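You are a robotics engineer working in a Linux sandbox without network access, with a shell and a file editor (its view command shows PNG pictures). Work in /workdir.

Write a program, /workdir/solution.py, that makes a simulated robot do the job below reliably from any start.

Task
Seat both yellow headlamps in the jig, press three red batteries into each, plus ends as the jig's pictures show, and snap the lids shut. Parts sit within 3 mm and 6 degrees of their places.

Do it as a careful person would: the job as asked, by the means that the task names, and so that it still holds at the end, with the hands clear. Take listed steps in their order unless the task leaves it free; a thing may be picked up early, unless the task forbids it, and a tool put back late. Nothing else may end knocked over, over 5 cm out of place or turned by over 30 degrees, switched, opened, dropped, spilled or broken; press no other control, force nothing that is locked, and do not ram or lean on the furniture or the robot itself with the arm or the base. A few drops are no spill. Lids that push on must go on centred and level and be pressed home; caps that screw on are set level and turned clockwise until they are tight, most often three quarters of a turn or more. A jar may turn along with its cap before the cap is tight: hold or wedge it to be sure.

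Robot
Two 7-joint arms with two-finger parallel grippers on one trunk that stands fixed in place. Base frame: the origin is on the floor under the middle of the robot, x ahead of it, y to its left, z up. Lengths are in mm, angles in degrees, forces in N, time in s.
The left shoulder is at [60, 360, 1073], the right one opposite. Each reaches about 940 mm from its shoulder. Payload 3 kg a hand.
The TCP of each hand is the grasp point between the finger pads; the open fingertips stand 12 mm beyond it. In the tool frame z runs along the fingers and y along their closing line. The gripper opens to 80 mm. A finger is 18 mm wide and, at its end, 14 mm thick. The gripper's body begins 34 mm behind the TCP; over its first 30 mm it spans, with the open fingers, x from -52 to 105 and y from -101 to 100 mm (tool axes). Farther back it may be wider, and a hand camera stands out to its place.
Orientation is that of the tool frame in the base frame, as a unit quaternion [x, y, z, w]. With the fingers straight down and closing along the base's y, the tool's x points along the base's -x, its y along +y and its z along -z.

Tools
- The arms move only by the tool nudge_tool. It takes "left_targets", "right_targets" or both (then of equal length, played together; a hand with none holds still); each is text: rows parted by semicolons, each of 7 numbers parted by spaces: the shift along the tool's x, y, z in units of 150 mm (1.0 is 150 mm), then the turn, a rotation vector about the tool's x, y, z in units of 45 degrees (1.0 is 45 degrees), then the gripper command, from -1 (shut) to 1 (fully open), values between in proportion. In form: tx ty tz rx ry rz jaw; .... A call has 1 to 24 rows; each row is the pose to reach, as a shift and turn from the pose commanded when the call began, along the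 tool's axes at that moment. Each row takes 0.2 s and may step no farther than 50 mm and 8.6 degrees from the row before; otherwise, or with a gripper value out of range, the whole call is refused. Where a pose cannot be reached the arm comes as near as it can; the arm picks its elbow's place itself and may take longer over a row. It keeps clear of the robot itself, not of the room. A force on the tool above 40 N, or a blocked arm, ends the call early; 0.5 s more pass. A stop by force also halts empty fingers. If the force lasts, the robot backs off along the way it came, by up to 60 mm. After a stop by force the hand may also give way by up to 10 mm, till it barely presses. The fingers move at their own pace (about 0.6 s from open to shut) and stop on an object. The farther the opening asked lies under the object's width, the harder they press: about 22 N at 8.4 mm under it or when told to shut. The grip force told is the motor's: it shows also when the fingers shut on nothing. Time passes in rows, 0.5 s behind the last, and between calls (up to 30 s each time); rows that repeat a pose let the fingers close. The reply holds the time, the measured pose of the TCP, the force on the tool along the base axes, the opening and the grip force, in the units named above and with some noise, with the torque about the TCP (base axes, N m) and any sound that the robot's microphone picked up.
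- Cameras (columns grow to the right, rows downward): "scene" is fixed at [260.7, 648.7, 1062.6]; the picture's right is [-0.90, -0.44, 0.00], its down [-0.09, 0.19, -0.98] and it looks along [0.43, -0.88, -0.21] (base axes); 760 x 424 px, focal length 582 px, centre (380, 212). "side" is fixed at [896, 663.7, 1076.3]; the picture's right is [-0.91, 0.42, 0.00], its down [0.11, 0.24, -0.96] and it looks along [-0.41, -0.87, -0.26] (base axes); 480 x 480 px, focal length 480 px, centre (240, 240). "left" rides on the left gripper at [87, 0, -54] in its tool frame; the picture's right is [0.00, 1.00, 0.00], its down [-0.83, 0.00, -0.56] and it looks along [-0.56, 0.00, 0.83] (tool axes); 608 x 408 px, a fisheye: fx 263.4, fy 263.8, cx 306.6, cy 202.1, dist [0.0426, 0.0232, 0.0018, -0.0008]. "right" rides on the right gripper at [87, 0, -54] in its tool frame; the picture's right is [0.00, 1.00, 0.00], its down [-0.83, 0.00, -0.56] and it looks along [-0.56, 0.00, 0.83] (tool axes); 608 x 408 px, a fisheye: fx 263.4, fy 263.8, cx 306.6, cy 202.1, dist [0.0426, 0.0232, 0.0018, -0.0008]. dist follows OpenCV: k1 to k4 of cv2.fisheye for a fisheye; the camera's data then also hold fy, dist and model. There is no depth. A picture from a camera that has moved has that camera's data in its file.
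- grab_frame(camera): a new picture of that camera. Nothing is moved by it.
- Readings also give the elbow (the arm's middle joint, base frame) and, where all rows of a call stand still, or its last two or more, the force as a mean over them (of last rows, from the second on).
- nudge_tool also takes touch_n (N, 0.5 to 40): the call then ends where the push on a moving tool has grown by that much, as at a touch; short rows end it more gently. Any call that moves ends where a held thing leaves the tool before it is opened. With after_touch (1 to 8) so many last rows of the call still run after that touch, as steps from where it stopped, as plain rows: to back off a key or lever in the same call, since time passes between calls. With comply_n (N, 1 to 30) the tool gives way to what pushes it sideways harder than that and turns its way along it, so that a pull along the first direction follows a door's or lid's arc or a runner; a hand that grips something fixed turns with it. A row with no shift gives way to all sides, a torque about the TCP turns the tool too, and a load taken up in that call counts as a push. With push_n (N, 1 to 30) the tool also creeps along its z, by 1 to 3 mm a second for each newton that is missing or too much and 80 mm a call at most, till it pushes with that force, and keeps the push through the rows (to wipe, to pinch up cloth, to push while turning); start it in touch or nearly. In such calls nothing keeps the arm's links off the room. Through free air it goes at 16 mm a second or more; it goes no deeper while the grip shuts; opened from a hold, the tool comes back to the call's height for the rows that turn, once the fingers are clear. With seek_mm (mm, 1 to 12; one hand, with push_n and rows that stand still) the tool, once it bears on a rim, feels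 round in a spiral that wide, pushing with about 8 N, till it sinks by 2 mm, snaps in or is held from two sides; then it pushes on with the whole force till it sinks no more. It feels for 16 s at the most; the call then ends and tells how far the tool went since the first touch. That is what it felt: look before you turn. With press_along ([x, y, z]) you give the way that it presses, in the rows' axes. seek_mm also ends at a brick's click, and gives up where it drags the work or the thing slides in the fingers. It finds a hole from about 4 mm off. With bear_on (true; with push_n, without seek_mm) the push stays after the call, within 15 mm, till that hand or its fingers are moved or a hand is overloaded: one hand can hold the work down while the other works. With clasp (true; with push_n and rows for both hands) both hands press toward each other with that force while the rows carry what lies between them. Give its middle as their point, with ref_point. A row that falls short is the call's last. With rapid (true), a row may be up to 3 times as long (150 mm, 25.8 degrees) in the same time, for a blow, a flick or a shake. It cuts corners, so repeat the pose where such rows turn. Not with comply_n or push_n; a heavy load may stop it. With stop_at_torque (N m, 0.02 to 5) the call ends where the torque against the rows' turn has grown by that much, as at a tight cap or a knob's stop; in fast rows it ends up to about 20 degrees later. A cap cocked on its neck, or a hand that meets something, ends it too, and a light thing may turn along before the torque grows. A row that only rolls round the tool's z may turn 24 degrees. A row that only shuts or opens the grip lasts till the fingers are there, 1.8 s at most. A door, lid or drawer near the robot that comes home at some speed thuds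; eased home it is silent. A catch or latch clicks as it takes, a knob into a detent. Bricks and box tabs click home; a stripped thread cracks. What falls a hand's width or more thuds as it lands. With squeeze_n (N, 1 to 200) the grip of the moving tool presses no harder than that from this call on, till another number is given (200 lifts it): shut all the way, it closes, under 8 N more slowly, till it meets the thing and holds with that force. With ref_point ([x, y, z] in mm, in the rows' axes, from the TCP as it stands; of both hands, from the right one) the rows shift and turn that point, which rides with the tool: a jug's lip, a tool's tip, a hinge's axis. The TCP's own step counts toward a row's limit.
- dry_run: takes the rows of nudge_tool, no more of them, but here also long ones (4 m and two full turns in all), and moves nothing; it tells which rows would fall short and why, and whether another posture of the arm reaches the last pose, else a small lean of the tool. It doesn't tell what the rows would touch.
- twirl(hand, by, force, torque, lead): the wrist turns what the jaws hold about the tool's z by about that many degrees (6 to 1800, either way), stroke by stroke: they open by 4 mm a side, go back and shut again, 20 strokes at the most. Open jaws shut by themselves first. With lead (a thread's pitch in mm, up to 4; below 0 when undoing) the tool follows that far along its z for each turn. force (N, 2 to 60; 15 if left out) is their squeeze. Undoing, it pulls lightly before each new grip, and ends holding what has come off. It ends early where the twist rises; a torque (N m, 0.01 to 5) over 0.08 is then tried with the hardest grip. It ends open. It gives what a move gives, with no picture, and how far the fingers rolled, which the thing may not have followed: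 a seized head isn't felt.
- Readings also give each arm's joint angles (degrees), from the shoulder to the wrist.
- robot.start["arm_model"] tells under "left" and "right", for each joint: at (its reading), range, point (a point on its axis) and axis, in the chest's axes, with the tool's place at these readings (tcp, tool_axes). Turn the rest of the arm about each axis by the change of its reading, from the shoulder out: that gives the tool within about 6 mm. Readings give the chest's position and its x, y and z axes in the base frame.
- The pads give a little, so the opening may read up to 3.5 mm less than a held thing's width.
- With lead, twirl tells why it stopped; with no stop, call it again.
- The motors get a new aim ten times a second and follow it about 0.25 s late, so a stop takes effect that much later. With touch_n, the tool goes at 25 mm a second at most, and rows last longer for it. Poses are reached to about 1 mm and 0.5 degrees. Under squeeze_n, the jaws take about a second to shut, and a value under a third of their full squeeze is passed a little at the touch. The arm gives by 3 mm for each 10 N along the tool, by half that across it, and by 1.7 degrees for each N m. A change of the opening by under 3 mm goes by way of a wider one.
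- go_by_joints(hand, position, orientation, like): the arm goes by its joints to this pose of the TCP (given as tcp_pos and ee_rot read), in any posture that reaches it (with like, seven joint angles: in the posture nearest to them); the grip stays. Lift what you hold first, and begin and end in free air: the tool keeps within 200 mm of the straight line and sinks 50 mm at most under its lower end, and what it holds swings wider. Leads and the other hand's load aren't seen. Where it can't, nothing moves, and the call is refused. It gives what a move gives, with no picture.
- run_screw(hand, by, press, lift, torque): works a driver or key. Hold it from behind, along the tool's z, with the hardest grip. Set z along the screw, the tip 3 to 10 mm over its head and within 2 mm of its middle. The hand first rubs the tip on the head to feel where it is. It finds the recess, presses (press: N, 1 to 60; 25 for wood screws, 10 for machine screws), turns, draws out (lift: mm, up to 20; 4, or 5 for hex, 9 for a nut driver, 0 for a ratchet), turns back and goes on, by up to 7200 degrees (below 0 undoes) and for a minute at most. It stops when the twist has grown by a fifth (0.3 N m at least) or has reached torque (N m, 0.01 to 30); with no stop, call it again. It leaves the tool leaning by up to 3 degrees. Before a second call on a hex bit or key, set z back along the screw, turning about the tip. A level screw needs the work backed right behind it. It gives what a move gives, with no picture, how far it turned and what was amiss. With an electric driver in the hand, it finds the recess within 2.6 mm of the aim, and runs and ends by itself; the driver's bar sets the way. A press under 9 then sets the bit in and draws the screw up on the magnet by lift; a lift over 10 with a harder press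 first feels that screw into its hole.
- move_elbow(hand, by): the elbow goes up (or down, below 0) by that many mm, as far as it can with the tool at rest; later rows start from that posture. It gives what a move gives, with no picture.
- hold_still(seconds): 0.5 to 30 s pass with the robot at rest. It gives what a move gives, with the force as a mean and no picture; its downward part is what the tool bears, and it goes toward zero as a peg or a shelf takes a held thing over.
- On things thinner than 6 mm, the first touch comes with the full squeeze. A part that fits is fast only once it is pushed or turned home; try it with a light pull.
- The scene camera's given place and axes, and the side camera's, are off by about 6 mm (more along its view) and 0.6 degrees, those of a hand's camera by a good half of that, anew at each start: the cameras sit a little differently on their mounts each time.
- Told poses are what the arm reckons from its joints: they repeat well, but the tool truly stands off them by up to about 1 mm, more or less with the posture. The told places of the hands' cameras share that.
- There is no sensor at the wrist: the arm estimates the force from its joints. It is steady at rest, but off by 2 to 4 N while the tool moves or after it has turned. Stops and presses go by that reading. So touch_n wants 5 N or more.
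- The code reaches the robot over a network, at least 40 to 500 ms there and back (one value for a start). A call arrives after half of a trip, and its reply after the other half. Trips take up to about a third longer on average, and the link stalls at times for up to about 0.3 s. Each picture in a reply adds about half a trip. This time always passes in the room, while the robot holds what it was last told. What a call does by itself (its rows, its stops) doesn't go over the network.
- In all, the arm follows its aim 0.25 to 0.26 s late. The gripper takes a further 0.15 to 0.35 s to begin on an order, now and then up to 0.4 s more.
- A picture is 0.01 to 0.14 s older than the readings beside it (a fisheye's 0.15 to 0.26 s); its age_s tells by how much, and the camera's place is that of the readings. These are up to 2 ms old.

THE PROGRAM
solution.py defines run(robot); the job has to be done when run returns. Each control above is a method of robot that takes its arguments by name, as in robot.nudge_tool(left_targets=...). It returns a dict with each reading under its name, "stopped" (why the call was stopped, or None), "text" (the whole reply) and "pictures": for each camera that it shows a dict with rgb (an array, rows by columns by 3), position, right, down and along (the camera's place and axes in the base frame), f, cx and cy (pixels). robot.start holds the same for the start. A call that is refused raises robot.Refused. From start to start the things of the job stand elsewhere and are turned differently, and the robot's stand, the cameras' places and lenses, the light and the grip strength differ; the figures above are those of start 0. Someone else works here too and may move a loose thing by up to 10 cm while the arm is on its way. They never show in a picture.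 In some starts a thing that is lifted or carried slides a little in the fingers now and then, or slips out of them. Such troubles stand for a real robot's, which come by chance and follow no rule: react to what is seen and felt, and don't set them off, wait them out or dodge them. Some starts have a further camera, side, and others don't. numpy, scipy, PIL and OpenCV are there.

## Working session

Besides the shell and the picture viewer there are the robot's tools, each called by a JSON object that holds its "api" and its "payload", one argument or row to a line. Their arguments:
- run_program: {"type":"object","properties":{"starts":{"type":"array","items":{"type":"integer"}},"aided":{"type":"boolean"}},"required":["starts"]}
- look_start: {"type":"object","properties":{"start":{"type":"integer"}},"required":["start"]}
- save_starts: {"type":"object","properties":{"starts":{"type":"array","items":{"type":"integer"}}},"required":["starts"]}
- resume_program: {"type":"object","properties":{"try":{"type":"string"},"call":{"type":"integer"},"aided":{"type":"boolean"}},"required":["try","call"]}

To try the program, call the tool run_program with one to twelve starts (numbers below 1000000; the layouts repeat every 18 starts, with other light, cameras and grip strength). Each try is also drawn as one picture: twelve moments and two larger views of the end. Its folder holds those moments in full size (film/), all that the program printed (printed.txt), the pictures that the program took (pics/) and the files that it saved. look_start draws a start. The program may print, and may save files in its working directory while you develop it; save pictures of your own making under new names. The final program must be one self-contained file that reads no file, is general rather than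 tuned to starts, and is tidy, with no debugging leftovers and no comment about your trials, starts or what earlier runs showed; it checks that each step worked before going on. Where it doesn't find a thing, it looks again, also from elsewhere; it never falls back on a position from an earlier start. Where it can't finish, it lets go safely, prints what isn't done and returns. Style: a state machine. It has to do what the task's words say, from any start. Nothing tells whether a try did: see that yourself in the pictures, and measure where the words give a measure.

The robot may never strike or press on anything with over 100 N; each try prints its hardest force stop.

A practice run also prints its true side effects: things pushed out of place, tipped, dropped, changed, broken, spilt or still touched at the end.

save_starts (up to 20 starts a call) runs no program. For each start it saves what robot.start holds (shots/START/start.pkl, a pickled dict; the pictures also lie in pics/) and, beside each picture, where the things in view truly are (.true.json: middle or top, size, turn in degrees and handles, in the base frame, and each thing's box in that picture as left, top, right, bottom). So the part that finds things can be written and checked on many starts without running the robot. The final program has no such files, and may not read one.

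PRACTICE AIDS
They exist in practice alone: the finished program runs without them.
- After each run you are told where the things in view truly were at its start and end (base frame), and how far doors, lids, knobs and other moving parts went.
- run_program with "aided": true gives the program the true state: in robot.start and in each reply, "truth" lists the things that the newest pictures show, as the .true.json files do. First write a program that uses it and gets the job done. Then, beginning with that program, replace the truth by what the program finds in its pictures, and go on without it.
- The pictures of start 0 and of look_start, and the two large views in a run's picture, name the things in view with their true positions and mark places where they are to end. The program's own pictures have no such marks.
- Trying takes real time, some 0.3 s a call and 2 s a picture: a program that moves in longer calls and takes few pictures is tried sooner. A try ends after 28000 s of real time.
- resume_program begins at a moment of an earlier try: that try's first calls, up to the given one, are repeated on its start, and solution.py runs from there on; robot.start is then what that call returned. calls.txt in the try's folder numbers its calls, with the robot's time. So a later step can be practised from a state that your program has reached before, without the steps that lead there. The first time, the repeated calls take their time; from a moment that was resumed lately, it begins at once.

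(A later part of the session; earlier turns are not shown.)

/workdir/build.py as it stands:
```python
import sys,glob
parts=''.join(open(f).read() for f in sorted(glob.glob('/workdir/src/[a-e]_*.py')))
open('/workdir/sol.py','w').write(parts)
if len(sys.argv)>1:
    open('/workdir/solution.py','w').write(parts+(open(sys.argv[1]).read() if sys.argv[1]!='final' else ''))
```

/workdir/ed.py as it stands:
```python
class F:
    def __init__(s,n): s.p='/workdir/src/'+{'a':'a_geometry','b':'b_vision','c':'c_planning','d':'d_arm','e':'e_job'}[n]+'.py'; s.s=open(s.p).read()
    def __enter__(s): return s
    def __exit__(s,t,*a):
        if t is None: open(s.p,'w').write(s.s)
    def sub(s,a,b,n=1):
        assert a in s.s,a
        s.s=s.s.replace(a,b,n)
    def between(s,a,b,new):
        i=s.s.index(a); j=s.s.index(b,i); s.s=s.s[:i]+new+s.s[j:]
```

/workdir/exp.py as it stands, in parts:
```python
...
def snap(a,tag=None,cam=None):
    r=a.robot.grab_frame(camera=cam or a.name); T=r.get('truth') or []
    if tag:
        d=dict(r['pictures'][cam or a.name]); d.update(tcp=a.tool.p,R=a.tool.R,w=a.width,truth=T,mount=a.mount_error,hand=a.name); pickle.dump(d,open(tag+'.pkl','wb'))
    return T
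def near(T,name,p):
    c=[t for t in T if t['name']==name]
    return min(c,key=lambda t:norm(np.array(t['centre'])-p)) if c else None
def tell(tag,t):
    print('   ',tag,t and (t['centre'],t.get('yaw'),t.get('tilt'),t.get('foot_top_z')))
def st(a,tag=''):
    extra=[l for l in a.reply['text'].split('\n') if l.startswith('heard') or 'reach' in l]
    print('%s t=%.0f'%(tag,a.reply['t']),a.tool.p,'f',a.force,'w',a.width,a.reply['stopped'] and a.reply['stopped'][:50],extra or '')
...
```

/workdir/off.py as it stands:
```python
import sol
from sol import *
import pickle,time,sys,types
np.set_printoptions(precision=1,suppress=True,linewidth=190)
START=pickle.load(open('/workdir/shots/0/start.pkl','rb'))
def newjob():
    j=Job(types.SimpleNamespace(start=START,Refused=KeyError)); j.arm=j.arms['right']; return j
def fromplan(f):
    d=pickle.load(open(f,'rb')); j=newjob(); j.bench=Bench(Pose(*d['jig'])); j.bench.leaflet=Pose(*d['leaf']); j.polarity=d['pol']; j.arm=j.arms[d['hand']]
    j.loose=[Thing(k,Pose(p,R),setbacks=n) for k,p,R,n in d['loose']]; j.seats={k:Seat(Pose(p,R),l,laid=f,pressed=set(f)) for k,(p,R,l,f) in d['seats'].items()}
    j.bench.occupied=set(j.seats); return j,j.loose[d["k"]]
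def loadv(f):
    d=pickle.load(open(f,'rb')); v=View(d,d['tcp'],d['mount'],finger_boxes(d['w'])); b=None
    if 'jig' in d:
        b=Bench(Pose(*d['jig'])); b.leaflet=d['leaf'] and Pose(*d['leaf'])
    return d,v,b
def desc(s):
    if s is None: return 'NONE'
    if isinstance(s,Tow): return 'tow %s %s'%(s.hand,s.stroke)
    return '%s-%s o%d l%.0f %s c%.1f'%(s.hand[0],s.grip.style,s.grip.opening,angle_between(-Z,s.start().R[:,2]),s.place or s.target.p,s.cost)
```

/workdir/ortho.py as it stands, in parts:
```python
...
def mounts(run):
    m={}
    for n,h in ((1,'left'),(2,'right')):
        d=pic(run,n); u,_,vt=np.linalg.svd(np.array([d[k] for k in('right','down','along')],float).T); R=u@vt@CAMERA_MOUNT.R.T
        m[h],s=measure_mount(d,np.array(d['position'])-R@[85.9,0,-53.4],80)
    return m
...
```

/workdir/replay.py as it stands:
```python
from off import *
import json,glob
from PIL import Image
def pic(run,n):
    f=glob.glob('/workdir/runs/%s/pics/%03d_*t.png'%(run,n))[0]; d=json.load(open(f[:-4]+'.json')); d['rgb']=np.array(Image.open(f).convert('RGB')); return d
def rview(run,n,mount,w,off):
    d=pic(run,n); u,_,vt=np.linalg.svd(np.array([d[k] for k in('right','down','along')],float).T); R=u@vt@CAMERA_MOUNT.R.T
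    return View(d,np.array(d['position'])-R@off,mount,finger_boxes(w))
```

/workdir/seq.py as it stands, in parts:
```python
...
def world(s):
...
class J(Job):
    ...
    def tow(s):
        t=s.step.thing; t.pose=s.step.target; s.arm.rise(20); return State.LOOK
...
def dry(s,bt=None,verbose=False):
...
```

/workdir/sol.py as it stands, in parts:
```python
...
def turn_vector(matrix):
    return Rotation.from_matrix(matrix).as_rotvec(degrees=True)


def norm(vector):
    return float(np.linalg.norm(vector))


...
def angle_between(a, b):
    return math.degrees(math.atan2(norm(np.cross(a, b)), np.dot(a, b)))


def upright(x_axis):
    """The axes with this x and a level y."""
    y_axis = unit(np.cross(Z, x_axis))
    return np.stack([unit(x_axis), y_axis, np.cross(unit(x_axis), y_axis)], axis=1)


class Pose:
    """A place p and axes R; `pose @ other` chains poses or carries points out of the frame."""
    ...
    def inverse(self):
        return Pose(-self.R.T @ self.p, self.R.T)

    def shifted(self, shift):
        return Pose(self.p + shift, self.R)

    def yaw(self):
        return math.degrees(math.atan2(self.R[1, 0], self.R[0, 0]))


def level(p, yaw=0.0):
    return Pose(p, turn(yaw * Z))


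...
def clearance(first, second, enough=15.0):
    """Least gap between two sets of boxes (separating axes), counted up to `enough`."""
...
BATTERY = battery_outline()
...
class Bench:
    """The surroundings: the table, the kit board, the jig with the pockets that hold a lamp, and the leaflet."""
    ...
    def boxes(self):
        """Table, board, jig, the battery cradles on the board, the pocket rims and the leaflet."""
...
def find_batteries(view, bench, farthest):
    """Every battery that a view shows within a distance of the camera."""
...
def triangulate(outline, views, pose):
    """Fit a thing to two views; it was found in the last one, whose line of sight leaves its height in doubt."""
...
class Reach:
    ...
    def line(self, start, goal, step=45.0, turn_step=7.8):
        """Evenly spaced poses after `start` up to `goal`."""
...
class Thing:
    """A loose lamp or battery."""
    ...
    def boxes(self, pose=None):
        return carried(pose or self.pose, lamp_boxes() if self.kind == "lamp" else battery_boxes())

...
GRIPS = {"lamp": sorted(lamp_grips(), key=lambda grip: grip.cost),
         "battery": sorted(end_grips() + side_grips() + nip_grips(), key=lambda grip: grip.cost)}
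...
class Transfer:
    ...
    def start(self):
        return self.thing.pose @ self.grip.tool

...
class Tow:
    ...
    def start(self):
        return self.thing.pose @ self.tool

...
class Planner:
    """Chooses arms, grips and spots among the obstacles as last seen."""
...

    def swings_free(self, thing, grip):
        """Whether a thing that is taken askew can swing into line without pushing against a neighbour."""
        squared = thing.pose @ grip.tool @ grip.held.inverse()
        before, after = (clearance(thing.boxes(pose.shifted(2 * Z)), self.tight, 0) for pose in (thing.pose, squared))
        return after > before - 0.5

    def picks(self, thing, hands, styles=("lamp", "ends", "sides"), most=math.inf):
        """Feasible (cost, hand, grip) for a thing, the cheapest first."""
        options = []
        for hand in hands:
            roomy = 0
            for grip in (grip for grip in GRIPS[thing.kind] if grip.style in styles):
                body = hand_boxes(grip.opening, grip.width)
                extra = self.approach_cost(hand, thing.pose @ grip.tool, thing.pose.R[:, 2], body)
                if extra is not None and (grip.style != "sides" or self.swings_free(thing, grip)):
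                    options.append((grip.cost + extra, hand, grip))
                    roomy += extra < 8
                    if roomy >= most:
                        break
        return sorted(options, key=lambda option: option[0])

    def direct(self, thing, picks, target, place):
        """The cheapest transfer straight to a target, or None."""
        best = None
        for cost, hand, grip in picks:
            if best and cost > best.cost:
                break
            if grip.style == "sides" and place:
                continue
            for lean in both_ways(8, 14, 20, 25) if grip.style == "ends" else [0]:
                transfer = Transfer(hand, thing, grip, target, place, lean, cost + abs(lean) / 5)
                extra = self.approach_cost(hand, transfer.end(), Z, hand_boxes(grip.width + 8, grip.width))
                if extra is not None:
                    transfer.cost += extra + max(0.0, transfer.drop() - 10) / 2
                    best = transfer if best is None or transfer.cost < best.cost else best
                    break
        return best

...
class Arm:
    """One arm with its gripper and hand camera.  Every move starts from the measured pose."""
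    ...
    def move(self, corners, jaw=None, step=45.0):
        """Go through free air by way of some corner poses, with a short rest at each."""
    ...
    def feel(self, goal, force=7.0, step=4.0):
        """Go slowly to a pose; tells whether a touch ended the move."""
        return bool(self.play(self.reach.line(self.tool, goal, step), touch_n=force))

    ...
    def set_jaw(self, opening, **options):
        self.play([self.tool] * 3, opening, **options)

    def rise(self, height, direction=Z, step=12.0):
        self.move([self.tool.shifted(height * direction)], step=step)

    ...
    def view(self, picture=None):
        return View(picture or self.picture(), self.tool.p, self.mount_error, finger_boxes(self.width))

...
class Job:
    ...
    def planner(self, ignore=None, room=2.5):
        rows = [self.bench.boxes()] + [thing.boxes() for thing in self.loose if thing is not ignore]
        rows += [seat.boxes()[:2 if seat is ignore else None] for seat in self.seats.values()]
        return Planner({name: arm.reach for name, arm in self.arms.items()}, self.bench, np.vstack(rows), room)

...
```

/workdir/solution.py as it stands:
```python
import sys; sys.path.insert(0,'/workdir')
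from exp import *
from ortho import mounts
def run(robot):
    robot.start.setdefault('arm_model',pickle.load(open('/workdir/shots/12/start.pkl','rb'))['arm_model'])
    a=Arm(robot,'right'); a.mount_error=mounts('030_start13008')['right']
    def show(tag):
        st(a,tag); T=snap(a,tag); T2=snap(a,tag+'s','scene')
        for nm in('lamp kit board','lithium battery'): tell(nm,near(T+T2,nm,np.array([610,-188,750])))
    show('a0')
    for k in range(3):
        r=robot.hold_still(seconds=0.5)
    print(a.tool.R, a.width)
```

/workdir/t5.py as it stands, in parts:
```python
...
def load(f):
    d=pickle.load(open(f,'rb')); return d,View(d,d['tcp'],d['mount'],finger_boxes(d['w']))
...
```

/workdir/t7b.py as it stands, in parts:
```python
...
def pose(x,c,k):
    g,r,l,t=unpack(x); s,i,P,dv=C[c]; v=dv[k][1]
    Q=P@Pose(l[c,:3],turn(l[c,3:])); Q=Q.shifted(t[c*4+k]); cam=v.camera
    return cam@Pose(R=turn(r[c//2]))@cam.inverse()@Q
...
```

```bash
cd /workdir && python - <<'E'
from seq import *
b,th=world(14)
print(b.jig.p,b.leaflet.p,b.leaflet.yaw())
for t in th: print(t.kind,t.pose.p,b.table.inverse()@t.pose.p,round(t.pose.yaw()),round(angle_between(t.pose.R[:,2],Z)))
sol.MOST_SETBACKS=2
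j=dry(14,verbose=True)
t=j.loose[0]; pl=j.planner(ignore=t)
sf=Planner.swings_free; Planner.swings_free=lambda *a:True
pk=pl.picks(t,j.arms); print(len(pk))
for c,h,g in pk[:15]:
    sq=t.pose@g.tool@g.held.inverse()
    print('%.1f'%c,h,g.style,'open %.0f'%g.opening,'skew %.0f'%(t.pose.inverse()@sq).yaw(),(t.pose.inverse()@sq).p,[round(clearance(t.boxes(p.shifted(2*Z)),pl.tight,0),1) for p in (t.pose,sq)])
print(desc(pl.tow(t)))
E
```

```text
[768.  70. 767.] [903.6  75.3 744. ] -3.0000000000000004
lamp [662.1 240.  771.1] [-105.9  170.    31.1] -172 22
battery [ 901.  -181.   745.2] [ 133.  -251.     5.2] 136 0
battery [647.   -1.  745.2] [-121.   -71.     5.2] 47 0
battery [834.  242.  756.2] [ 66.  172.   16.2] -167 0
lamp [643.8  94.1 766.7] [-124.2   24.1   26.7] 47 12
battery [ 790.  -184.   756.2] [  22.  -254.    16.2] 17 0
battery [843.  -18.  756.2] [ 75.  -88.   16.2] 105 0
battery [688.  -89.  756.2] [ -80.  -159.    16.2] -98 0
14 [768.  70.] 16s steps 9 tows 0 ['Not done: the right headlamp has only 2 of its 3 batteries and is open; the left headlamp is loaded but its lid is not shut', 'Setback in LOOK: no arm can get at the battery'] 4
   b [ 75 -88]: r-ends o57 l25 [743.  -80.  756.2] c9.3
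   l [-124   24]: l-lamp o80 l12 (1,) c0.0
   l [-106  170]: l-lamp o80 l12 (0,) c1.2
   b [ -25 -150]: l-ends o57 l10 (1, 1) c2.9
   b [ 66 172]: l-ends o57 l0 (1, 0) c0.5
   b [-121  -71]: l-sides o24 l0 [623.   20.  745.2] c3.4
   b [-145  -50]: l-ends o57 l0 (1, 2) c0.1
   b [ -80 -159]: l-ends o57 l0 (0, 1) c2.3
   b [  22 -254]: r-ends o52 l0 (0, 0) c13.5
6
10.0 right sides open 41 skew 38 [0. 0. 0.] [0, -2.4]
12.0 right sides open 35 skew 38 [0. 0. 0.] [0, -2.4]
12.5 right sides open 41 skew 38 [-1.5  4.3  0. ] [0, -4.3]
13.2 right sides open 32 skew 38 [0. 0. 0.] [0, -2.4]
14.5 right sides open 35 skew 38 [-1.5  4.3  0. ] [0, -4.3]
15.6 right sides open 32 skew 38 [-1.5  4.3  0. ] [0, -4.3]
NONE
```

```bash
cd /workdir && python - <<'E'
from ed import *
with F('c') as f:
    f.sub('''                if extra is not None and (grip.style != "sides" or self.swings_free(thing, grip)):
''','''                if extra is not None:
                    extra += 3 * self.shove(thing, grip) if grip.style == "sides" else 0
''')
    f.between('    def swings_free','    def picks','''    def shove(self, thing, grip):
        """How far a thing that is taken askew would push a neighbour aside as it swings into line."""
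        squared = thing.pose @ grip.tool @ grip.held.inverse()
        before, after = (clearance(thing.boxes(pose.shifted(2 * Z)), self.tight, 0) for pose in (thing.pose, squared))
        return max(0.0, before - after)

''')
E
python build.py; grep -n "def picks" -A18 sol.py
cat > /tmp/x.py <<'E'
import sys; sys.path.insert(0,'/workdir')
from seq import *
for s in map(int,sys.argv[1:]): dry(s,verbose=True)
E
(python /tmp/x.py 14 17 > /tmp/o1 &  python /tmp/x.py 2 5 15 > /tmp/o2; wait); cat /tmp/o1 /tmp/o2
```

```text
982:    def picks(self, thing, hands, styles=("lamp", "ends", "sides"), most=math.inf):
983-        """Feasible (cost, hand, grip) for a thing, the cheapest first."""
984-        options = []
985-        for hand in hands:
986-            roomy = 0
987-            for grip in (grip for grip in GRIPS[thing.kind] if grip.style in styles):
988-                body = hand_boxes(grip.opening, grip.width)
989-                extra = self.approach_cost(hand, thing.pose @ grip.tool, thing.pose.R[:, 2], body)
990-                if extra is not None:
991-                    extra += 3 * self.shove(thing, grip) if grip.style == "sides" else 0
992-                    options.append((grip.cost + extra, hand, grip))
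993-                    roomy += extra < 8
994-                    if roomy >= most:
995-                        break
996-        return sorted(options, key=lambda option: option[0])
997-
998-    def direct(self, thing, picks, target, place):
999-        """The cheapest transfer straight to a target, or None."""
1000-        best = None
14 [768.  70.] 17s steps 11 tows 0 [] 0
   b [ 75 -88]: r-ends o57 l25 [743.  -80.  756.2] c9.3
   l [-124   24]: l-lamp o80 l12 (1,) c0.0
   l [-106  170]: l-lamp o80 l12 (0,) c1.2
   b [ -25 -150]: l-ends o57 l10 (1, 1) c2.9
   b [ 66 172]: l-ends o57 l0 (1, 0) c0.5
   b [-121  -71]: l-sides o24 l0 [623.   20.  745.2] c3.4
   b [-145  -50]: l-ends o57 l0 (1, 2) c0.1
   b [ -80 -159]: l-ends o57 l0 (0, 1) c2.3
   b [  22 -254]: r-ends o52 l0 (0, 0) c13.5
   b [ 133 -251]: r-sides o41 l25 [ 743.  -120.   756.2] c22.5
   b [ -25 -190]: r-ends o57 l0 (0, 2) c4.3
17 [718.  20.] 26s steps 12 tows 1 [] 0
   b [93 78]: l-ends o57 l10 [ 693.  -130.   756.2] c3.8
   l [-157   84]: l-lamp o80 l0 (0,) c0.0
   l [-11 167]: l-lamp o80 l0 (1,) c0.0
   b [ -25 -150]: r-ends o57 l0 (0, 1) c0.1
   b [ 122 -267]: tow right [ -7.5 -13.    0. ]
   b [ 114 -280]: r-sides o15 l15 [ 693.  -150.   756.2] c8.9
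   b [ -25 -170]: r-ends o57 l0 (0, 0) c0.1
   b [-153  -36]: r-ends o57 l0 (0, 2) c0.1
   b [-155 -106]: l-ends o57 l0 (1, 1) c0.1
   b [  14 -294]: r-sides o24 l0 [ 693.  -150.   756.2] c4.8
   b [ -25 -170]: r-ends o57 l0 (1, 0) c1.1
   b [-122 -280]: r-ends o57 l0 (1, 2) c2.5
2 [768. -30.] 15s steps 13 tows 2 [] 0
   b [89 29]: l-ends o57 l35 [788.  100.  756.2] c11.2
   l [ 36 242]: l-lamp o80 l12 (1,) c1.2
   l [-85 257]: l-lamp o80 l6 (0,) c3.2
   b [-144    1]: r-ends o57 l0 (0, 1) c0.1
   b [ -12 -230]: r-sides o15 l0 [ 743.  -200.   756.2] c15.0
   b [ -25 -170]: r-ends o57 l0 (0, 0) c0.1
   b [-116 -125]: r-ends o57 l0 (0, 2) c3.0
   b [ 20 130]: l-ends o57 l0 (1, 1) c2.3
   b [ 146 -245]: tow right [-12.7   0.4  -4.1]
   b [ 139 -245]: tow right [-13.5   0.5  -2.6]
   b [ 132 -245]: r-ends o57 l31 (1, 0) c8.3
   b [  31 -293]: r-sides o24 l0 [ 743.  -200.   756.2] c8.1
   b [ -25 -170]: r-ends o57 l0 (1, 2) c4.3
5 [718.  20.] 20s steps 10 tows 1 [] 0
   b [100 -39]: r-sides o24 l25 [ 693.  -150.   756.2] c7.0
   l [-65 207]: l-lamp o80 l0 (0,) c0.0
   l [ 74 244]: l-lamp o80 l22 (1,) c0.0
   b [-138   30]: l-ends o57 l0 (0, 1) c1.8
   b [ -97 -114]: l-ends o52 l0 (0, 0) c1.4
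   b [ -25 -170]: r-ends o57 l0 (0, 2) c0.1
   b [ 105 -232]: r-ends o57 l0 (1, 1) c2.3
   b [ -16 -282]: tow right [14.9  1.3  0. ]
   b [  -1 -281]: r-ends o57 l0 (1, 0) c3.4
   b [ -74 -292]: r-ends o57 l0 (1, 2) c2.5
15 [718. -80.] 20s steps 10 tows 1 [] 0
   l [-120  217]: r-lamp o80 l15 (0,) c0.0
   l [ 78 218]: tow left [-17.   10.6   0. ]
   l [ 61 229]: l-lamp o80 l10 (1,) c4.5
   b [-91 -14]: l-ends o57 l0 (1, 1) c0.9
   b [-129   44]: l-ends o57 l0 (1, 0) c0.1
   b [-140  -39]: l-ends o57 l0 (1, 2) c1.0
   b [-143 -167]: r-ends o52 l0 (0, 1) c1.4
   b [ -34 -242]: r-sides o24 l0 [ 693.  -250.   756.2] c3.9
   b [ -25 -170]: r-ends o57 l0 (0, 0) c0.1
   b [ -81 -231]: r-ends o57 l0 (0, 2) c0.9
```

```bash
cd /workdir && cat > solution.py <<'E'
import sys; sys.path.insert(0,'/workdir')
from exp import *
from ortho import mounts
from replay import rview
def run(robot):
    robot.start.setdefault('arm_model',pickle.load(open('/workdir/shots/12/start.pkl','rb'))['arm_model'])
    a=Arm(robot,'right'); m=mounts('030_start13008'); a.mount_error=m['right']
    def show(tag):
        st(a,tag); T=snap(a,tag); T2=snap(a,tag+'s','scene')
        for nm in('lamp kit board','lithium battery'): tell(nm,near(T+T2,nm,np.array([610,-188,750])))
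    show('a0')
    b=Bench(level((718.5,20,767))); b.leaflet=level((950,0,744))
    v=a.view(); v0=rview('030_start13008',244,m['left'],80,[85.9,0,-53.4])
    p=min(find_batteries(v0,b,300),key=lambda p:norm(p.p-[610,-188,750]))
    p,s=triangulate(BATTERY,[v,v0],p); th=Thing('battery',Pose(p.p,upright(p.R[:,0])))
    print(p.p,p.R[:,0]*100,s)
    g=min(GRIPS['battery'],key=lambda g:norm((th.pose@g.tool).shifted(32*th.pose.R[:,2]).p-a.tool.p)+norm(turn_vector((th.pose@g.tool).R.T@a.tool.R))+abs(g.opening-a.width))
    t=th.pose@g.tool; up=th.pose.R[:,2]; print(g.style,g.tool.p,g.opening,t.p,up)
    a.move([t.shifted(16*up)]); a.feel(t); show('a1')
    a.set_jaw(0,squeeze_n=200); show('a2')
    a.rise(32,up); show('a3')
E
```

```text
(no output)
```

{"api": "resume_program", "payload": {
  "try": "030_start13008",
  "call": 249,
  "aided": true
}}

```text
start 13008: the program ran to its end; ended at 469 s after 13 calls; force stops 2, the hardest at 43 N; side effects: none; picture: runs/031_start13008/film.png
truly, at the start (base frame, mm): winter headlamp middle [630.0, 189.0, 761.0], turned -89.0 degrees; lithium battery middle [610.0, -191.0, 752.0], turned 166.0 degrees; lithium battery middle [631.0, -138.0, 756.0], turned 30.0 degrees; lithium battery middle [768.0, -108.0, 756.0], turned 21.0 degrees; winter headlamp middle [758.0, 287.0, 750.0], turned 148.0 degrees; lithium battery middle [815.0, 82.0, 756.0], turned 54.0 degrees; lithium battery middle [603.0, -69.0, 745.0], turned -56.0 degrees; lithium battery middle [799.0, -276.0, 745.0], turned 167.0 degrees; battery contact spring middle [618.0, 212.0, 768.0], slid to -0.0 (shut 0.0, open 3.0); winter headlamp lid middle [589.0, 189.0, 768.0], turned to 180.0 degrees (shut 0.0, open 180.0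); battery contact spring middle [642.0, 212.0, 768.0], slid to -0.0 (shut 0.0, open 3.0); headlamp button middle [651.0, 189.0, 760.0], slid to -0.0 (shut 0.0, open 2.0); headlamp button middle [747.0, 268.0, 749.0], slid to -0.0 (shut 0.0, open 2.0); winter headlamp lid middle [779.0, 322.0, 757.0], turned to 180.0 degrees (shut 0.0, open 180.0); lamp kit board middle [725.0, 0.0, 751.0], turned -90.0 degrees; lamp jig middle [718.0, 20.0, 762.0], turned -90.0 degrees
truly, at the end (base frame, mm): winter headlamp middle [700.0, -1.0, 777.0], turned 84.0 degrees; lithium battery middle [698.0, 99.0, 782.0], turned 84.0 degrees; lithium battery middle [709.0, 96.0, 782.0], turned -96.0 degrees; lithium battery middle [712.0, -2.0, 782.0], turned 84.0 degrees; winter headlamp middle [709.0, 97.0, 777.0], turned 84.0 degrees; lithium battery middle [700.0, -2.0, 782.0], turned -96.0 degrees; lithium battery middle [688.0, 1.0, 782.0], turned 84.0 degrees; lithium battery middle [799.0, -276.0, 745.0], turned 167.0 degrees; battery contact spring middle [686.0, -25.0, 784.0], slid to 1.4 (shut 0.0, open 3.0); headlamp button middle [679.0, 1.0, 776.0], slid to -0.0 (shut 0.0, open 2.0); winter headlamp lid middle [741.0, -6.0, 784.0], turned to 180.0 degrees (shut 0.0, open 180.0); lamp kit board middle [692.0, 30.0, 751.0], turned -96.0 degrees; lamp jig middle [687.0, 50.0, 762.0], turned -96.0 degrees; headlamp button middle [688.0, 99.0, 776.0], slid to -0.0 (shut 0.0, open 2.0); winter headlamp lid middle [750.0, 93.0, 784.0], turned to 180.0 degrees (shut 0.0, open 180.0); headlamp leaflet middle [970.0, -75.0, 873.0], turned -92.0 degrees
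truly, parts that move: battery contact spring slides from 0 (shut) to 3 (open) mm: -0 at the start, -0 to 1.6 on the way, 1.4 at the end; winter headlamp lid turns from 0 (shut) to 180 (open) degrees: 180 at the start, 180 to 180 on the way, 180 at the end; headlamp button slides from 0 (shut) to 2 (open) mm: -0 at the start, -0 to -0 on the way, -0 at the end; winter headlamp lid turns from 0 (shut) to 180 (open) degrees: 180 at the start, 180 to 180 on the way, 180 at the end; winter headlamp lid turns from 0 (shut) to 180 (open) degrees: 180 at the start, 180 to 180 on the way, 180 at the end; winter headlamp lid turns from 0 (shut) to 180 (open) degrees: 180 at the start, 180 to 180 on the way, 180 at the end; winter headlamp lid turns from 0 (shut) to 180 (open) degrees: 180 at the start, 180 to 180 on the way, 180 at the end; winter headlamp lid turns from 0 (shut) to 180 (open) degrees: 180 at the start, 180 to 180 on the way, 180 at the end
a0 t=460 [ 799.6 -276.1  786.4] f [4.7 0.1 3.6] w 57.0 None 
    lamp kit board ([727.0, 0.0, 751.0], -90.0, 0, [740.0, 762.0])
    lithium battery ([726.0, -29.0, 782.0], 91.0, 34, [775.0, 789.0])
[ 604.7 -187.1  728. ] [-98.1  19.4   2.7] [0.  0.9]
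ends [-0.   0.1 10. ] 57 [ 604.9 -187.3  737.9] [ 0. -0.  1.]
a1 t=465 [ 615.  -192.4  771.3] f [ 1.7 -1.8  5.4] w 57.2 stopped in row 3 (right hand): the force on the to 
    lamp kit board ([676.0, 28.0, 751.0], -99.0, 0, [740.0, 762.0])
    lithium battery ([670.0, -1.0, 782.0], 81.0, 34, [775.0, 789.0])
a2 t=466 [ 615.  -192.   771.5] f [ 0.3 -1.1  2.1] w 0.0 stopped in row 1 (right hand): the force on the to 
    lamp kit board ([692.0, 30.0, 751.0], -96.0, 0, [740.0, 762.0])
    lithium battery ([688.0, 1.0, 782.0], 84.0, 34, [775.0, 789.0])
a3 t=468 [ 615.6 -191.5  803.5] f [-1.1  0.2 -0.8] w 0.0 None 
    lamp kit board ([692.0, 30.0, 751.0], -96.0, 0, [740.0, 762.0])
    lithium battery ([688.0, 1.0, 782.0], 84.0, 34, [775.0, 789.0])
```

```bash
cd /workdir && paste <(grep grab_frame runs/030_start13008/calls.txt) <(ls runs/030_start13008/pics/*t.png | xargs -n1 basename | grep -v ^000) | sed -n 42,56p
```

```text
177 328.4 s grab_frame	212_right.png
185 344.3 s grab_frame	221_left.png
187 347.1 s grab_frame	223_left.png
193 357.5 s grab_frame	229_left.png
199 366.2 s grab_frame	236_left.png
205 376.7 s grab_frame	242_left.png
207 380.8 s grab_frame	244_left.png
212 394.3 s grab_frame	250_right.png
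218 404.2 s grab_frame	256_right.png
224 416.0 s grab_frame	263_right.png
226 418.7 s grab_frame	265_right.png
232 428.4 s grab_frame	271_right.png
238 436.9 s grab_frame	278_right.png
244 447.5 s grab_frame	284_right.png
247 457.8 s grab_frame	288_right.png
```

```bash
cd /workdir && sed -i "s/    a.move(\[t.shifted(16\*up)\])/    if norm(t.p-a.tool.p)>45: return\n    a.move([t.shifted(16*up)])/" solution.py && tail -8 solution.py
```

```text
    p,s=triangulate(BATTERY,[v,v0],p); th=Thing('battery',Pose(p.p,upright(p.R[:,0])))
    print(p.p,p.R[:,0]*100,s)
    g=min(GRIPS['battery'],key=lambda g:norm((th.pose@g.tool).shifted(32*th.pose.R[:,2]).p-a.tool.p)+norm(turn_vector((th.pose@g.tool).R.T@a.tool.R))+abs(g.opening-a.width))
    t=th.pose@g.tool; up=th.pose.R[:,2]; print(g.style,g.tool.p,g.opening,t.p,up)
    if norm(t.p-a.tool.p)>45: return
    a.move([t.shifted(16*up)]); a.feel(t); show('a1')
    a.set_jaw(0,squeeze_n=200); show('a2')
    a.rise(32,up); show('a3')
```

{"api": "resume_program", "payload": {
  "try": "030_start13008",
  "call": 212,
  "aided": true
}}

```text
start 13008: the program ran to its end; ended at 402 s after 13 calls; force stops 0; side effects: hl battery is still touched; picture: runs/032_start13008/film.png
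truly, at the start (base frame, mm): winter headlamp middle [630.0, 189.0, 761.0], turned -89.0 degrees; lithium battery middle [610.0, -191.0, 752.0], turned 166.0 degrees; lithium battery middle [631.0, -138.0, 756.0], turned 30.0 degrees; lithium battery middle [768.0, -108.0, 756.0], turned 21.0 degrees; winter headlamp middle [758.0, 287.0, 750.0], turned 148.0 degrees; lithium battery middle [815.0, 82.0, 756.0], turned 54.0 degrees; lithium battery middle [603.0, -69.0, 745.0], turned -56.0 degrees; lithium battery middle [799.0, -276.0, 745.0], turned 167.0 degrees; battery contact spring middle [618.0, 212.0, 768.0], slid to -0.0 (shut 0.0, open 3.0); winter headlamp lid middle [589.0, 189.0, 768.0], turned to 180.0 degrees (shut 0.0, open 180.0); battery contact spring middle [642.0, 212.0, 768.0], slid to -0.0 (shut 0.0, open 3.0); headlamp button middle [651.0, 189.0, 760.0], slid to -0.0 (shut 0.0, open 2.0); headlamp button middle [747.0, 268.0, 749.0], slid to -0.0 (shut 0.0, open 2.0); winter headlamp lid middle [779.0, 322.0, 757.0], turned to 180.0 degrees (shut 0.0, open 180.0); lamp kit board middle [725.0, 0.0, 751.0], turned -90.0 degrees; lamp jig middle [718.0, 20.0, 762.0], turned -90.0 degrees
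truly, at the end (base frame, mm): winter headlamp middle [736.0, -30.0, 777.0], turned 90.0 degrees; lithium battery middle [599.0, -188.0, 782.0], turned 164.0 degrees; lithium battery middle [735.0, 68.0, 782.0], turned -90.0 degrees; lithium battery middle [748.0, -29.0, 782.0], turned 90.0 degrees; winter headlamp middle [735.0, 69.0, 777.0], turned 90.0 degrees; lithium battery middle [736.0, -31.0, 782.0], turned -90.0 degrees; lithium battery middle [724.0, -29.0, 782.0], turned 90.0 degrees; lithium battery middle [799.0, -276.0, 745.0], turned 167.0 degrees; headlamp button middle [715.0, -30.0, 776.0], slid to -0.0 (shut 0.0, open 2.0); lamp kit board middle [726.0, 0.0, 751.0], turned -90.0 degrees; winter headlamp lid middle [777.0, -30.0, 784.0], turned to 180.0 degrees (shut 0.0, open 180.0); lamp jig middle [718.0, 20.0, 762.0], turned -90.0 degrees; headlamp button middle [714.0, 69.0, 776.0], slid to -0.0 (shut 0.0, open 2.0); winter headlamp lid middle [777.0, 69.0, 784.0], turned to 180.0 degrees (shut 0.0, open 180.0); headlamp leaflet middle [970.0, -75.0, 873.0], turned -92.0 degrees
truly, parts that move: battery contact spring slides from 0 (shut) to 3 (open) mm: -0 at the start, -0 to 1.6 on the way, 1.4 at the end; winter headlamp lid turns from 0 (shut) to 180 (open) degrees: 180 at the start, 180 to 180 on the way, 180 at the end; headlamp button slides from 0 (shut) to 2 (open) mm: -0 at the start, -0 to -0 on the way, -0 at the end; winter headlamp lid turns from 0 (shut) to 180 (open) degrees: 180 at the start, 180 to 180 on the way, 180 at the end; winter headlamp lid turns from 0 (shut) to 180 (open) degrees: 180 at the start, 180 to 180 on the way, 180 at the end; winter headlamp lid turns from 0 (shut) to 180 (open) degrees: 180 at the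 start, 180 to 180 on the way, 180 at the end; winter headlamp lid turns from 0 (shut) to 180 (open) degrees: 180 at the start, 180 to 180 on the way, 180 at the end; winter headlamp lid turns from 0 (shut) to 180 (open) degrees: 180 at the start, 180 to 180 on the way, 180 at the end
a0 t=394 [ 594.3 -187.2  783.1] f [-3.   0.6 -2.4] w 24.8 None 
    lamp kit board ([726.0, 0.0, 751.0], -90.0, 0, [740.0, 762.0])
    lithium battery ([609.0, -191.0, 752.0], 166.0, 39, [738.0, 766.0])
[ 610.6 -190.8  752.6] [-91.1  24.1 -33.5] [0.8 0.6]
sides [ 7.9  0.  10.6] 24.5 [ 600.  -188.   759.8] [-0.3  0.1  0.9]
a1 t=398 [ 600.2 -187.4  760.6] f [-0.6  0.   0.1] w 24.8 None 
    lamp kit board ([726.0, 0.0, 751.0], -90.0, 0, [740.0, 762.0])
    lithium battery ([609.0, -191.0, 752.0], 166.0, 39, [738.0, 766.0])
a2 t=400 [ 600.1 -187.4  760.5] f [ 0.4  0.3 -0.5] w 8.8 None 
    lamp kit board ([726.0, 0.0, 751.0], -90.0, 0, [740.0, 762.0])
    lithium battery ([609.0, -190.0, 752.0], 164.0, 39, [739.0, 766.0])
a3 t=402 [ 589.3 -185.   790.5] f [-0.6  0.4 -0.5] w 8.8 None 
    lamp kit board ([726.0, 0.0, 751.0], -90.0, 0, [740.0, 762.0])
    lithium battery ([599.0, -188.0, 782.0], 164.0, 39, [769.0, 796.0])
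```

```bash
cd /workdir && cat > solution.py <<'E'
import sys; sys.path.insert(0,'/workdir')
def run(robot):
    print(robot.start['right_tcp_pos'])
    for t in robot.grab_frame(camera='scene')['truth']:
        if t['name'] in('lamp kit board','lamp jig','winter headlamp'): print(t['name'],t['centre'],t['yaw'])
E
```

```text
(no output)
```

{"api": "resume_program", "payload": {
  "try": "030_start13008",
  "call": 218,
  "aided": true
}}

```text
start 13008: the program ran to its end; ended at 405 s after 1 calls; force stops 0; side effects: hl battery is still touched; picture: runs/033_start13008/film.png
truly, at the start (base frame, mm): winter headlamp middle [630.0, 189.0, 761.0], turned -89.0 degrees; lithium battery middle [610.0, -191.0, 752.0], turned 166.0 degrees; lithium battery middle [631.0, -138.0, 756.0], turned 30.0 degrees; lithium battery middle [768.0, -108.0, 756.0], turned 21.0 degrees; winter headlamp middle [758.0, 287.0, 750.0], turned 148.0 degrees; lithium battery middle [815.0, 82.0, 756.0], turned 54.0 degrees; lithium battery middle [603.0, -69.0, 745.0], turned -56.0 degrees; lithium battery middle [799.0, -276.0, 745.0], turned 167.0 degrees; battery contact spring middle [618.0, 212.0, 768.0], slid to -0.0 (shut 0.0, open 3.0); winter headlamp lid middle [589.0, 189.0, 768.0], turned to 180.0 degrees (shut 0.0, open 180.0); battery contact spring middle [642.0, 212.0, 768.0], slid to -0.0 (shut 0.0, open 3.0); headlamp button middle [651.0, 189.0, 760.0], slid to -0.0 (shut 0.0, open 2.0); headlamp button middle [747.0, 268.0, 749.0], slid to -0.0 (shut 0.0, open 2.0); winter headlamp lid middle [779.0, 322.0, 757.0], turned to 180.0 degrees (shut 0.0, open 180.0); lamp kit board middle [725.0, 0.0, 751.0], turned -90.0 degrees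; lamp jig middle [718.0, 20.0, 762.0], turned -90.0 degrees
truly, at the end (base frame, mm): winter headlamp middle [736.0, -30.0, 777.0], turned 90.0 degrees; lithium battery middle [692.0, -171.0, 790.0], turned 90.0 degrees; lithium battery middle [735.0, 68.0, 782.0], turned -90.0 degrees; lithium battery middle [748.0, -29.0, 782.0], turned 90.0 degrees; winter headlamp middle [735.0, 69.0, 777.0], turned 90.0 degrees; lithium battery middle [736.0, -31.0, 782.0], turned -90.0 degrees; lithium battery middle [724.0, -29.0, 782.0], turned 90.0 degrees; lithium battery middle [799.0, -276.0, 745.0], turned 167.0 degrees; headlamp button middle [715.0, -30.0, 776.0], slid to -0.0 (shut 0.0, open 2.0); winter headlamp lid middle [777.0, -30.0, 784.0], turned to 180.0 degrees (shut 0.0, open 180.0); lamp kit board middle [726.0, 0.0, 751.0], turned -90.0 degrees; lamp jig middle [718.0, 20.0, 762.0], turned -90.0 degrees; headlamp button middle [714.0, 69.0, 776.0], slid to -0.0 (shut 0.0, open 2.0); winter headlamp lid middle [777.0, 69.0, 784.0], turned to 180.0 degrees (shut 0.0, open 180.0); headlamp leaflet middle [970.0, -75.0, 873.0], turned -92.0 degrees
truly, parts that move: battery contact spring slides from 0 (shut) to 3 (open) mm: -0 at the start, -0 to -0 on the way, -0 at the end; winter headlamp lid turns from 0 (shut) to 180 (open) degrees: 180 at the start, 180 to 180 on the way, 180 at the end; headlamp button slides from 0 (shut) to 2 (open) mm: -0 at the start, -0 to -0 on the way, -0 at the end; winter headlamp lid turns from 0 (shut) to 180 (open) degrees: 180 at the start, 180 to 180 on the way, 180 at the end; winter headlamp lid turns from 0 (shut) to 180 (open) degrees: 180 at the start, 180 to 180 on the way, 180 at the end; winter headlamp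 lid turns from 0 (shut) to 180 (open) degrees: 180 at the start, 180 to 180 on the way, 180 at the end
[693.3, -165.9, 798.3]
winter headlamp [736.0, -30.0, 777.0] 90.0
winter headlamp [735.0, 69.0, 777.0] 90.0
lamp kit board [726.0, 0.0, 751.0] -90.0
lamp jig [718.0, 20.0, 762.0] -90.0
```

```bash
cd /workdir && python build.py final && grep -H "no longer\|Setback\|Not done" runs/02[2-46-7]*/printed.txt runs/030*/printed.txt | cut -c1-170; P=runs/030_start13008/pics; python mont.py $P/{006_left,022_left,025_left,032_left,044_right,062_right,083_right,088_left,091_left,099_left,106_left,108_left}.png -c 3 -s 1 -o tmp/a.png
```

```text
runs/022_start5/printed.txt:Setback in LOCATE: the jig is not seen from close by
runs/022_start5/printed.txt:Setback in LOOK: no arm can get at the battery
runs/022_start5/printed.txt:A lamp is no longer where it was seen.
runs/022_start5/printed.txt:A battery is no longer where it was seen.
runs/022_start5/printed.txt:A battery is no longer where it was seen.
runs/022_start5/printed.txt:A battery is no longer where it was seen.
runs/022_start5/printed.txt:Setback in LOOK: no arm can get at the battery
runs/022_start5/printed.txt:A battery is no longer where it was seen.
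runs/022_start5/printed.txt:Setback in LOOK: no arm can get at the battery
runs/022_start5/printed.txt:A battery is no longer where it was seen.
runs/022_start5/printed.txt:Setback in LOOK: no arm can get at the battery
runs/022_start5/printed.txt:Setback in LOOK: no arm can get at the battery
runs/022_start5/printed.txt:A battery is no longer where it was seen.
runs/022_start5/printed.txt:Setback in LOOK: no arm can get at the battery
runs/022_start5/printed.txt:Setback in LOOK: no arm can get at the battery
runs/022_start5/printed.txt:A battery is no longer where it was seen.
runs/022_start5/printed.txt:Setback in LOOK: no arm can get at the battery
runs/022_start5/printed.txt:A battery is no longer where it was seen.
runs/022_start5/printed.txt:Setback in LOOK: no arm can get at the battery
runs/022_start5/printed.txt:A battery is no longer where it was seen.
runs/022_start5/printed.txt:Setback in LOOK: no arm can get at the battery
runs/022_start5/printed.txt:Setback in LOOK: no arm can get at the battery
runs/022_start5/printed.txt:A battery is no longer where it was seen.
runs/022_start5/printed.txt:Setback in LOOK: no arm can get at the battery
runs/022_start5/printed.txt:Setback in LOOK: no arm can get at the battery
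runs/022_start5/printed.txt:A battery is no longer where it was seen.
runs/022_start5/printed.txt:Setback in LOOK: no arm can get at the battery
runs/022_start5/printed.txt:A battery is no longer where it was seen.
runs/022_start5/printed.txt:Setback in LOOK: no arm can get at the battery
runs/022_start5/printed.txt:A battery is no longer where it was seen.
runs/022_start5/printed.txt:Setback in LOOK: no arm can get at the battery
runs/022_start5/printed.txt:A battery is no longer where it was seen.
runs/022_start5/printed.txt:Setback in LOOK: no arm can get at the battery
runs/022_start5/printed.txt:Setback in LOOK: no arm can get at the battery
runs/022_start5/printed.txt:Setback in LOOK: no arm can get at the battery
runs/022_start5/printed.txt:Setback in LOOK: no arm can get at the battery
runs/022_start5/printed.txt:A battery is no longer where it was seen.
runs/022_start5/printed.txt:Setback in LOOK: no arm can get at the battery
runs/022_start5/printed.txt:Setback in LOOK: no arm can get at the battery
runs/022_start5/printed.txt:Setback in LOOK: no arm can get at the battery
runs/022_start5/printed.txt:A battery is no longer where it was seen.
runs/022_start5/printed.txt:Setback in LOOK: no arm can get at the battery
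runs/022_start5/printed.txt:Setback in LOOK: no arm can get at the battery
runs/022_start5/printed.txt:A battery is no longer where it was seen.
runs/022_start5/printed.txt:Setback in LOOK: no arm can get at the battery
runs/022_start5/printed.txt:A battery is no longer where it was seen.
runs/022_start5/printed.txt:Setback in LOOK: no arm can get at the battery
runs/022_start5/printed.txt:A battery is no longer where it was seen.
runs/022_start5/printed.txt:Setback in LOOK: no arm can get at the battery
runs/022_start5/printed.txt:Setback in LOOK: no arm can get at the battery
runs/022_start5/printed.txt:A battery is no longer where it was seen.
runs/022_start5/printed.txt:Setback in LOOK: no arm can get at the battery
runs/022_start5/printed.txt:Not done: the right headlamp's lid is not shut; the left headlamp holds only 2 seated batteries and is open
runs/022_start7/printed.txt:A lamp is no longer where it was seen.
runs/022_start7/printed.txt:A battery is no longer where it was seen.
runs/022_start7/printed.txt:A battery is no longer where it was seen.
runs/022_start7/printed.txt:Setback in GRASP: the fingers met something on their way to the battery
runs/022_start7/printed.txt:Setback in GRASP: the fingers met something on their way to the battery
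runs/022_start7/printed.txt:Setback in GRASP: the fingers met something on their way to the battery
runs/022_start7/printed.txt:Setback in GRASP: the fingers met something on their way to the battery
runs/022_start7/printed.txt:Setback in AIM: the battery is not where it was a moment ago
runs/022_start7/printed.txt:Setback in GRASP: the fingers met something on their way to the battery
runs/022_start8/printed.txt:Setback in SEAT_LAMP: the headlamp does not sit in its pocket
runs/022_start8/printed.txt:Setback in SEAT_LAMP: the headlamp does not sit in its pocket
runs/023_start10/printed.txt:A lamp is no longer where it was seen.
runs/023_start12/printed.txt:A lamp is no longer where it was seen.
runs/023_start27/printed.txt:Setback in SWING_LID: the fingers met something on their way to the lid
runs/024_start14/printed.txt:Setback in PRESS_BATTERY: the battery stands 8 mm proud of its slot
runs/024_start14/printed.txt:Setback in GRASP: the jaws closed to 0 mm on the battery
runs/024_start38/printed.txt:Setback in SEARCH: the left camera cannot be brought to its mark
runs/024_start53/printed.txt:Setback in AIM: the lamp is not where it was a moment ago
runs/026_start4003/printed.txt:A lamp is no longer where it was seen.
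runs/026_start6005/printed.txt:Setback in AIM: the lamp is not where it was a moment ago
runs/026_start6005/printed.txt:Setback in PRESS_BATTERY: the battery stands 4 mm proud of its slot
runs/027_start7021/printed.txt:Setback in SEAT_LAMP: the headlamp does not sit in its pocket
runs/027_start7021/printed.txt:Setback in SEAT_LAMP: the headlamp does not sit in its pocket
runs/027_start7021/printed.txt:A lamp is no longer where it was seen.
runs/027_start7021/printed.txt:A lamp is no longer where it was seen.
runs/027_start7021/printed.txt:Setback in SEAT_LAMP: the lamp stops 6 mm too high
runs/027_start7021/printed.txt:Setback in SEAT_LAMP: the lamp stops 6 mm too high
runs/027_start7021/printed.txt:Setback in SEAT_LAMP: the lamp stops 6 mm too high
runs/027_start7021/printed.txt:Setback in SEAT_LAMP: the headlamp does not sit in its pocket
runs/027_start7021/printed.txt:A battery is no longer where it was seen.
runs/027_start7021/printed.txt:Setback in GRASP: the fingers met something on their way to the battery
runs/027_start8012/printed.txt:Setback in INSPECT: the headlamp is not seen in its pocket
runs/027_start9005/printed.txt:A lamp is no longer where it was seen.
runs/030_start13008/printed.txt:A lamp is no longer where it was seen.
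```

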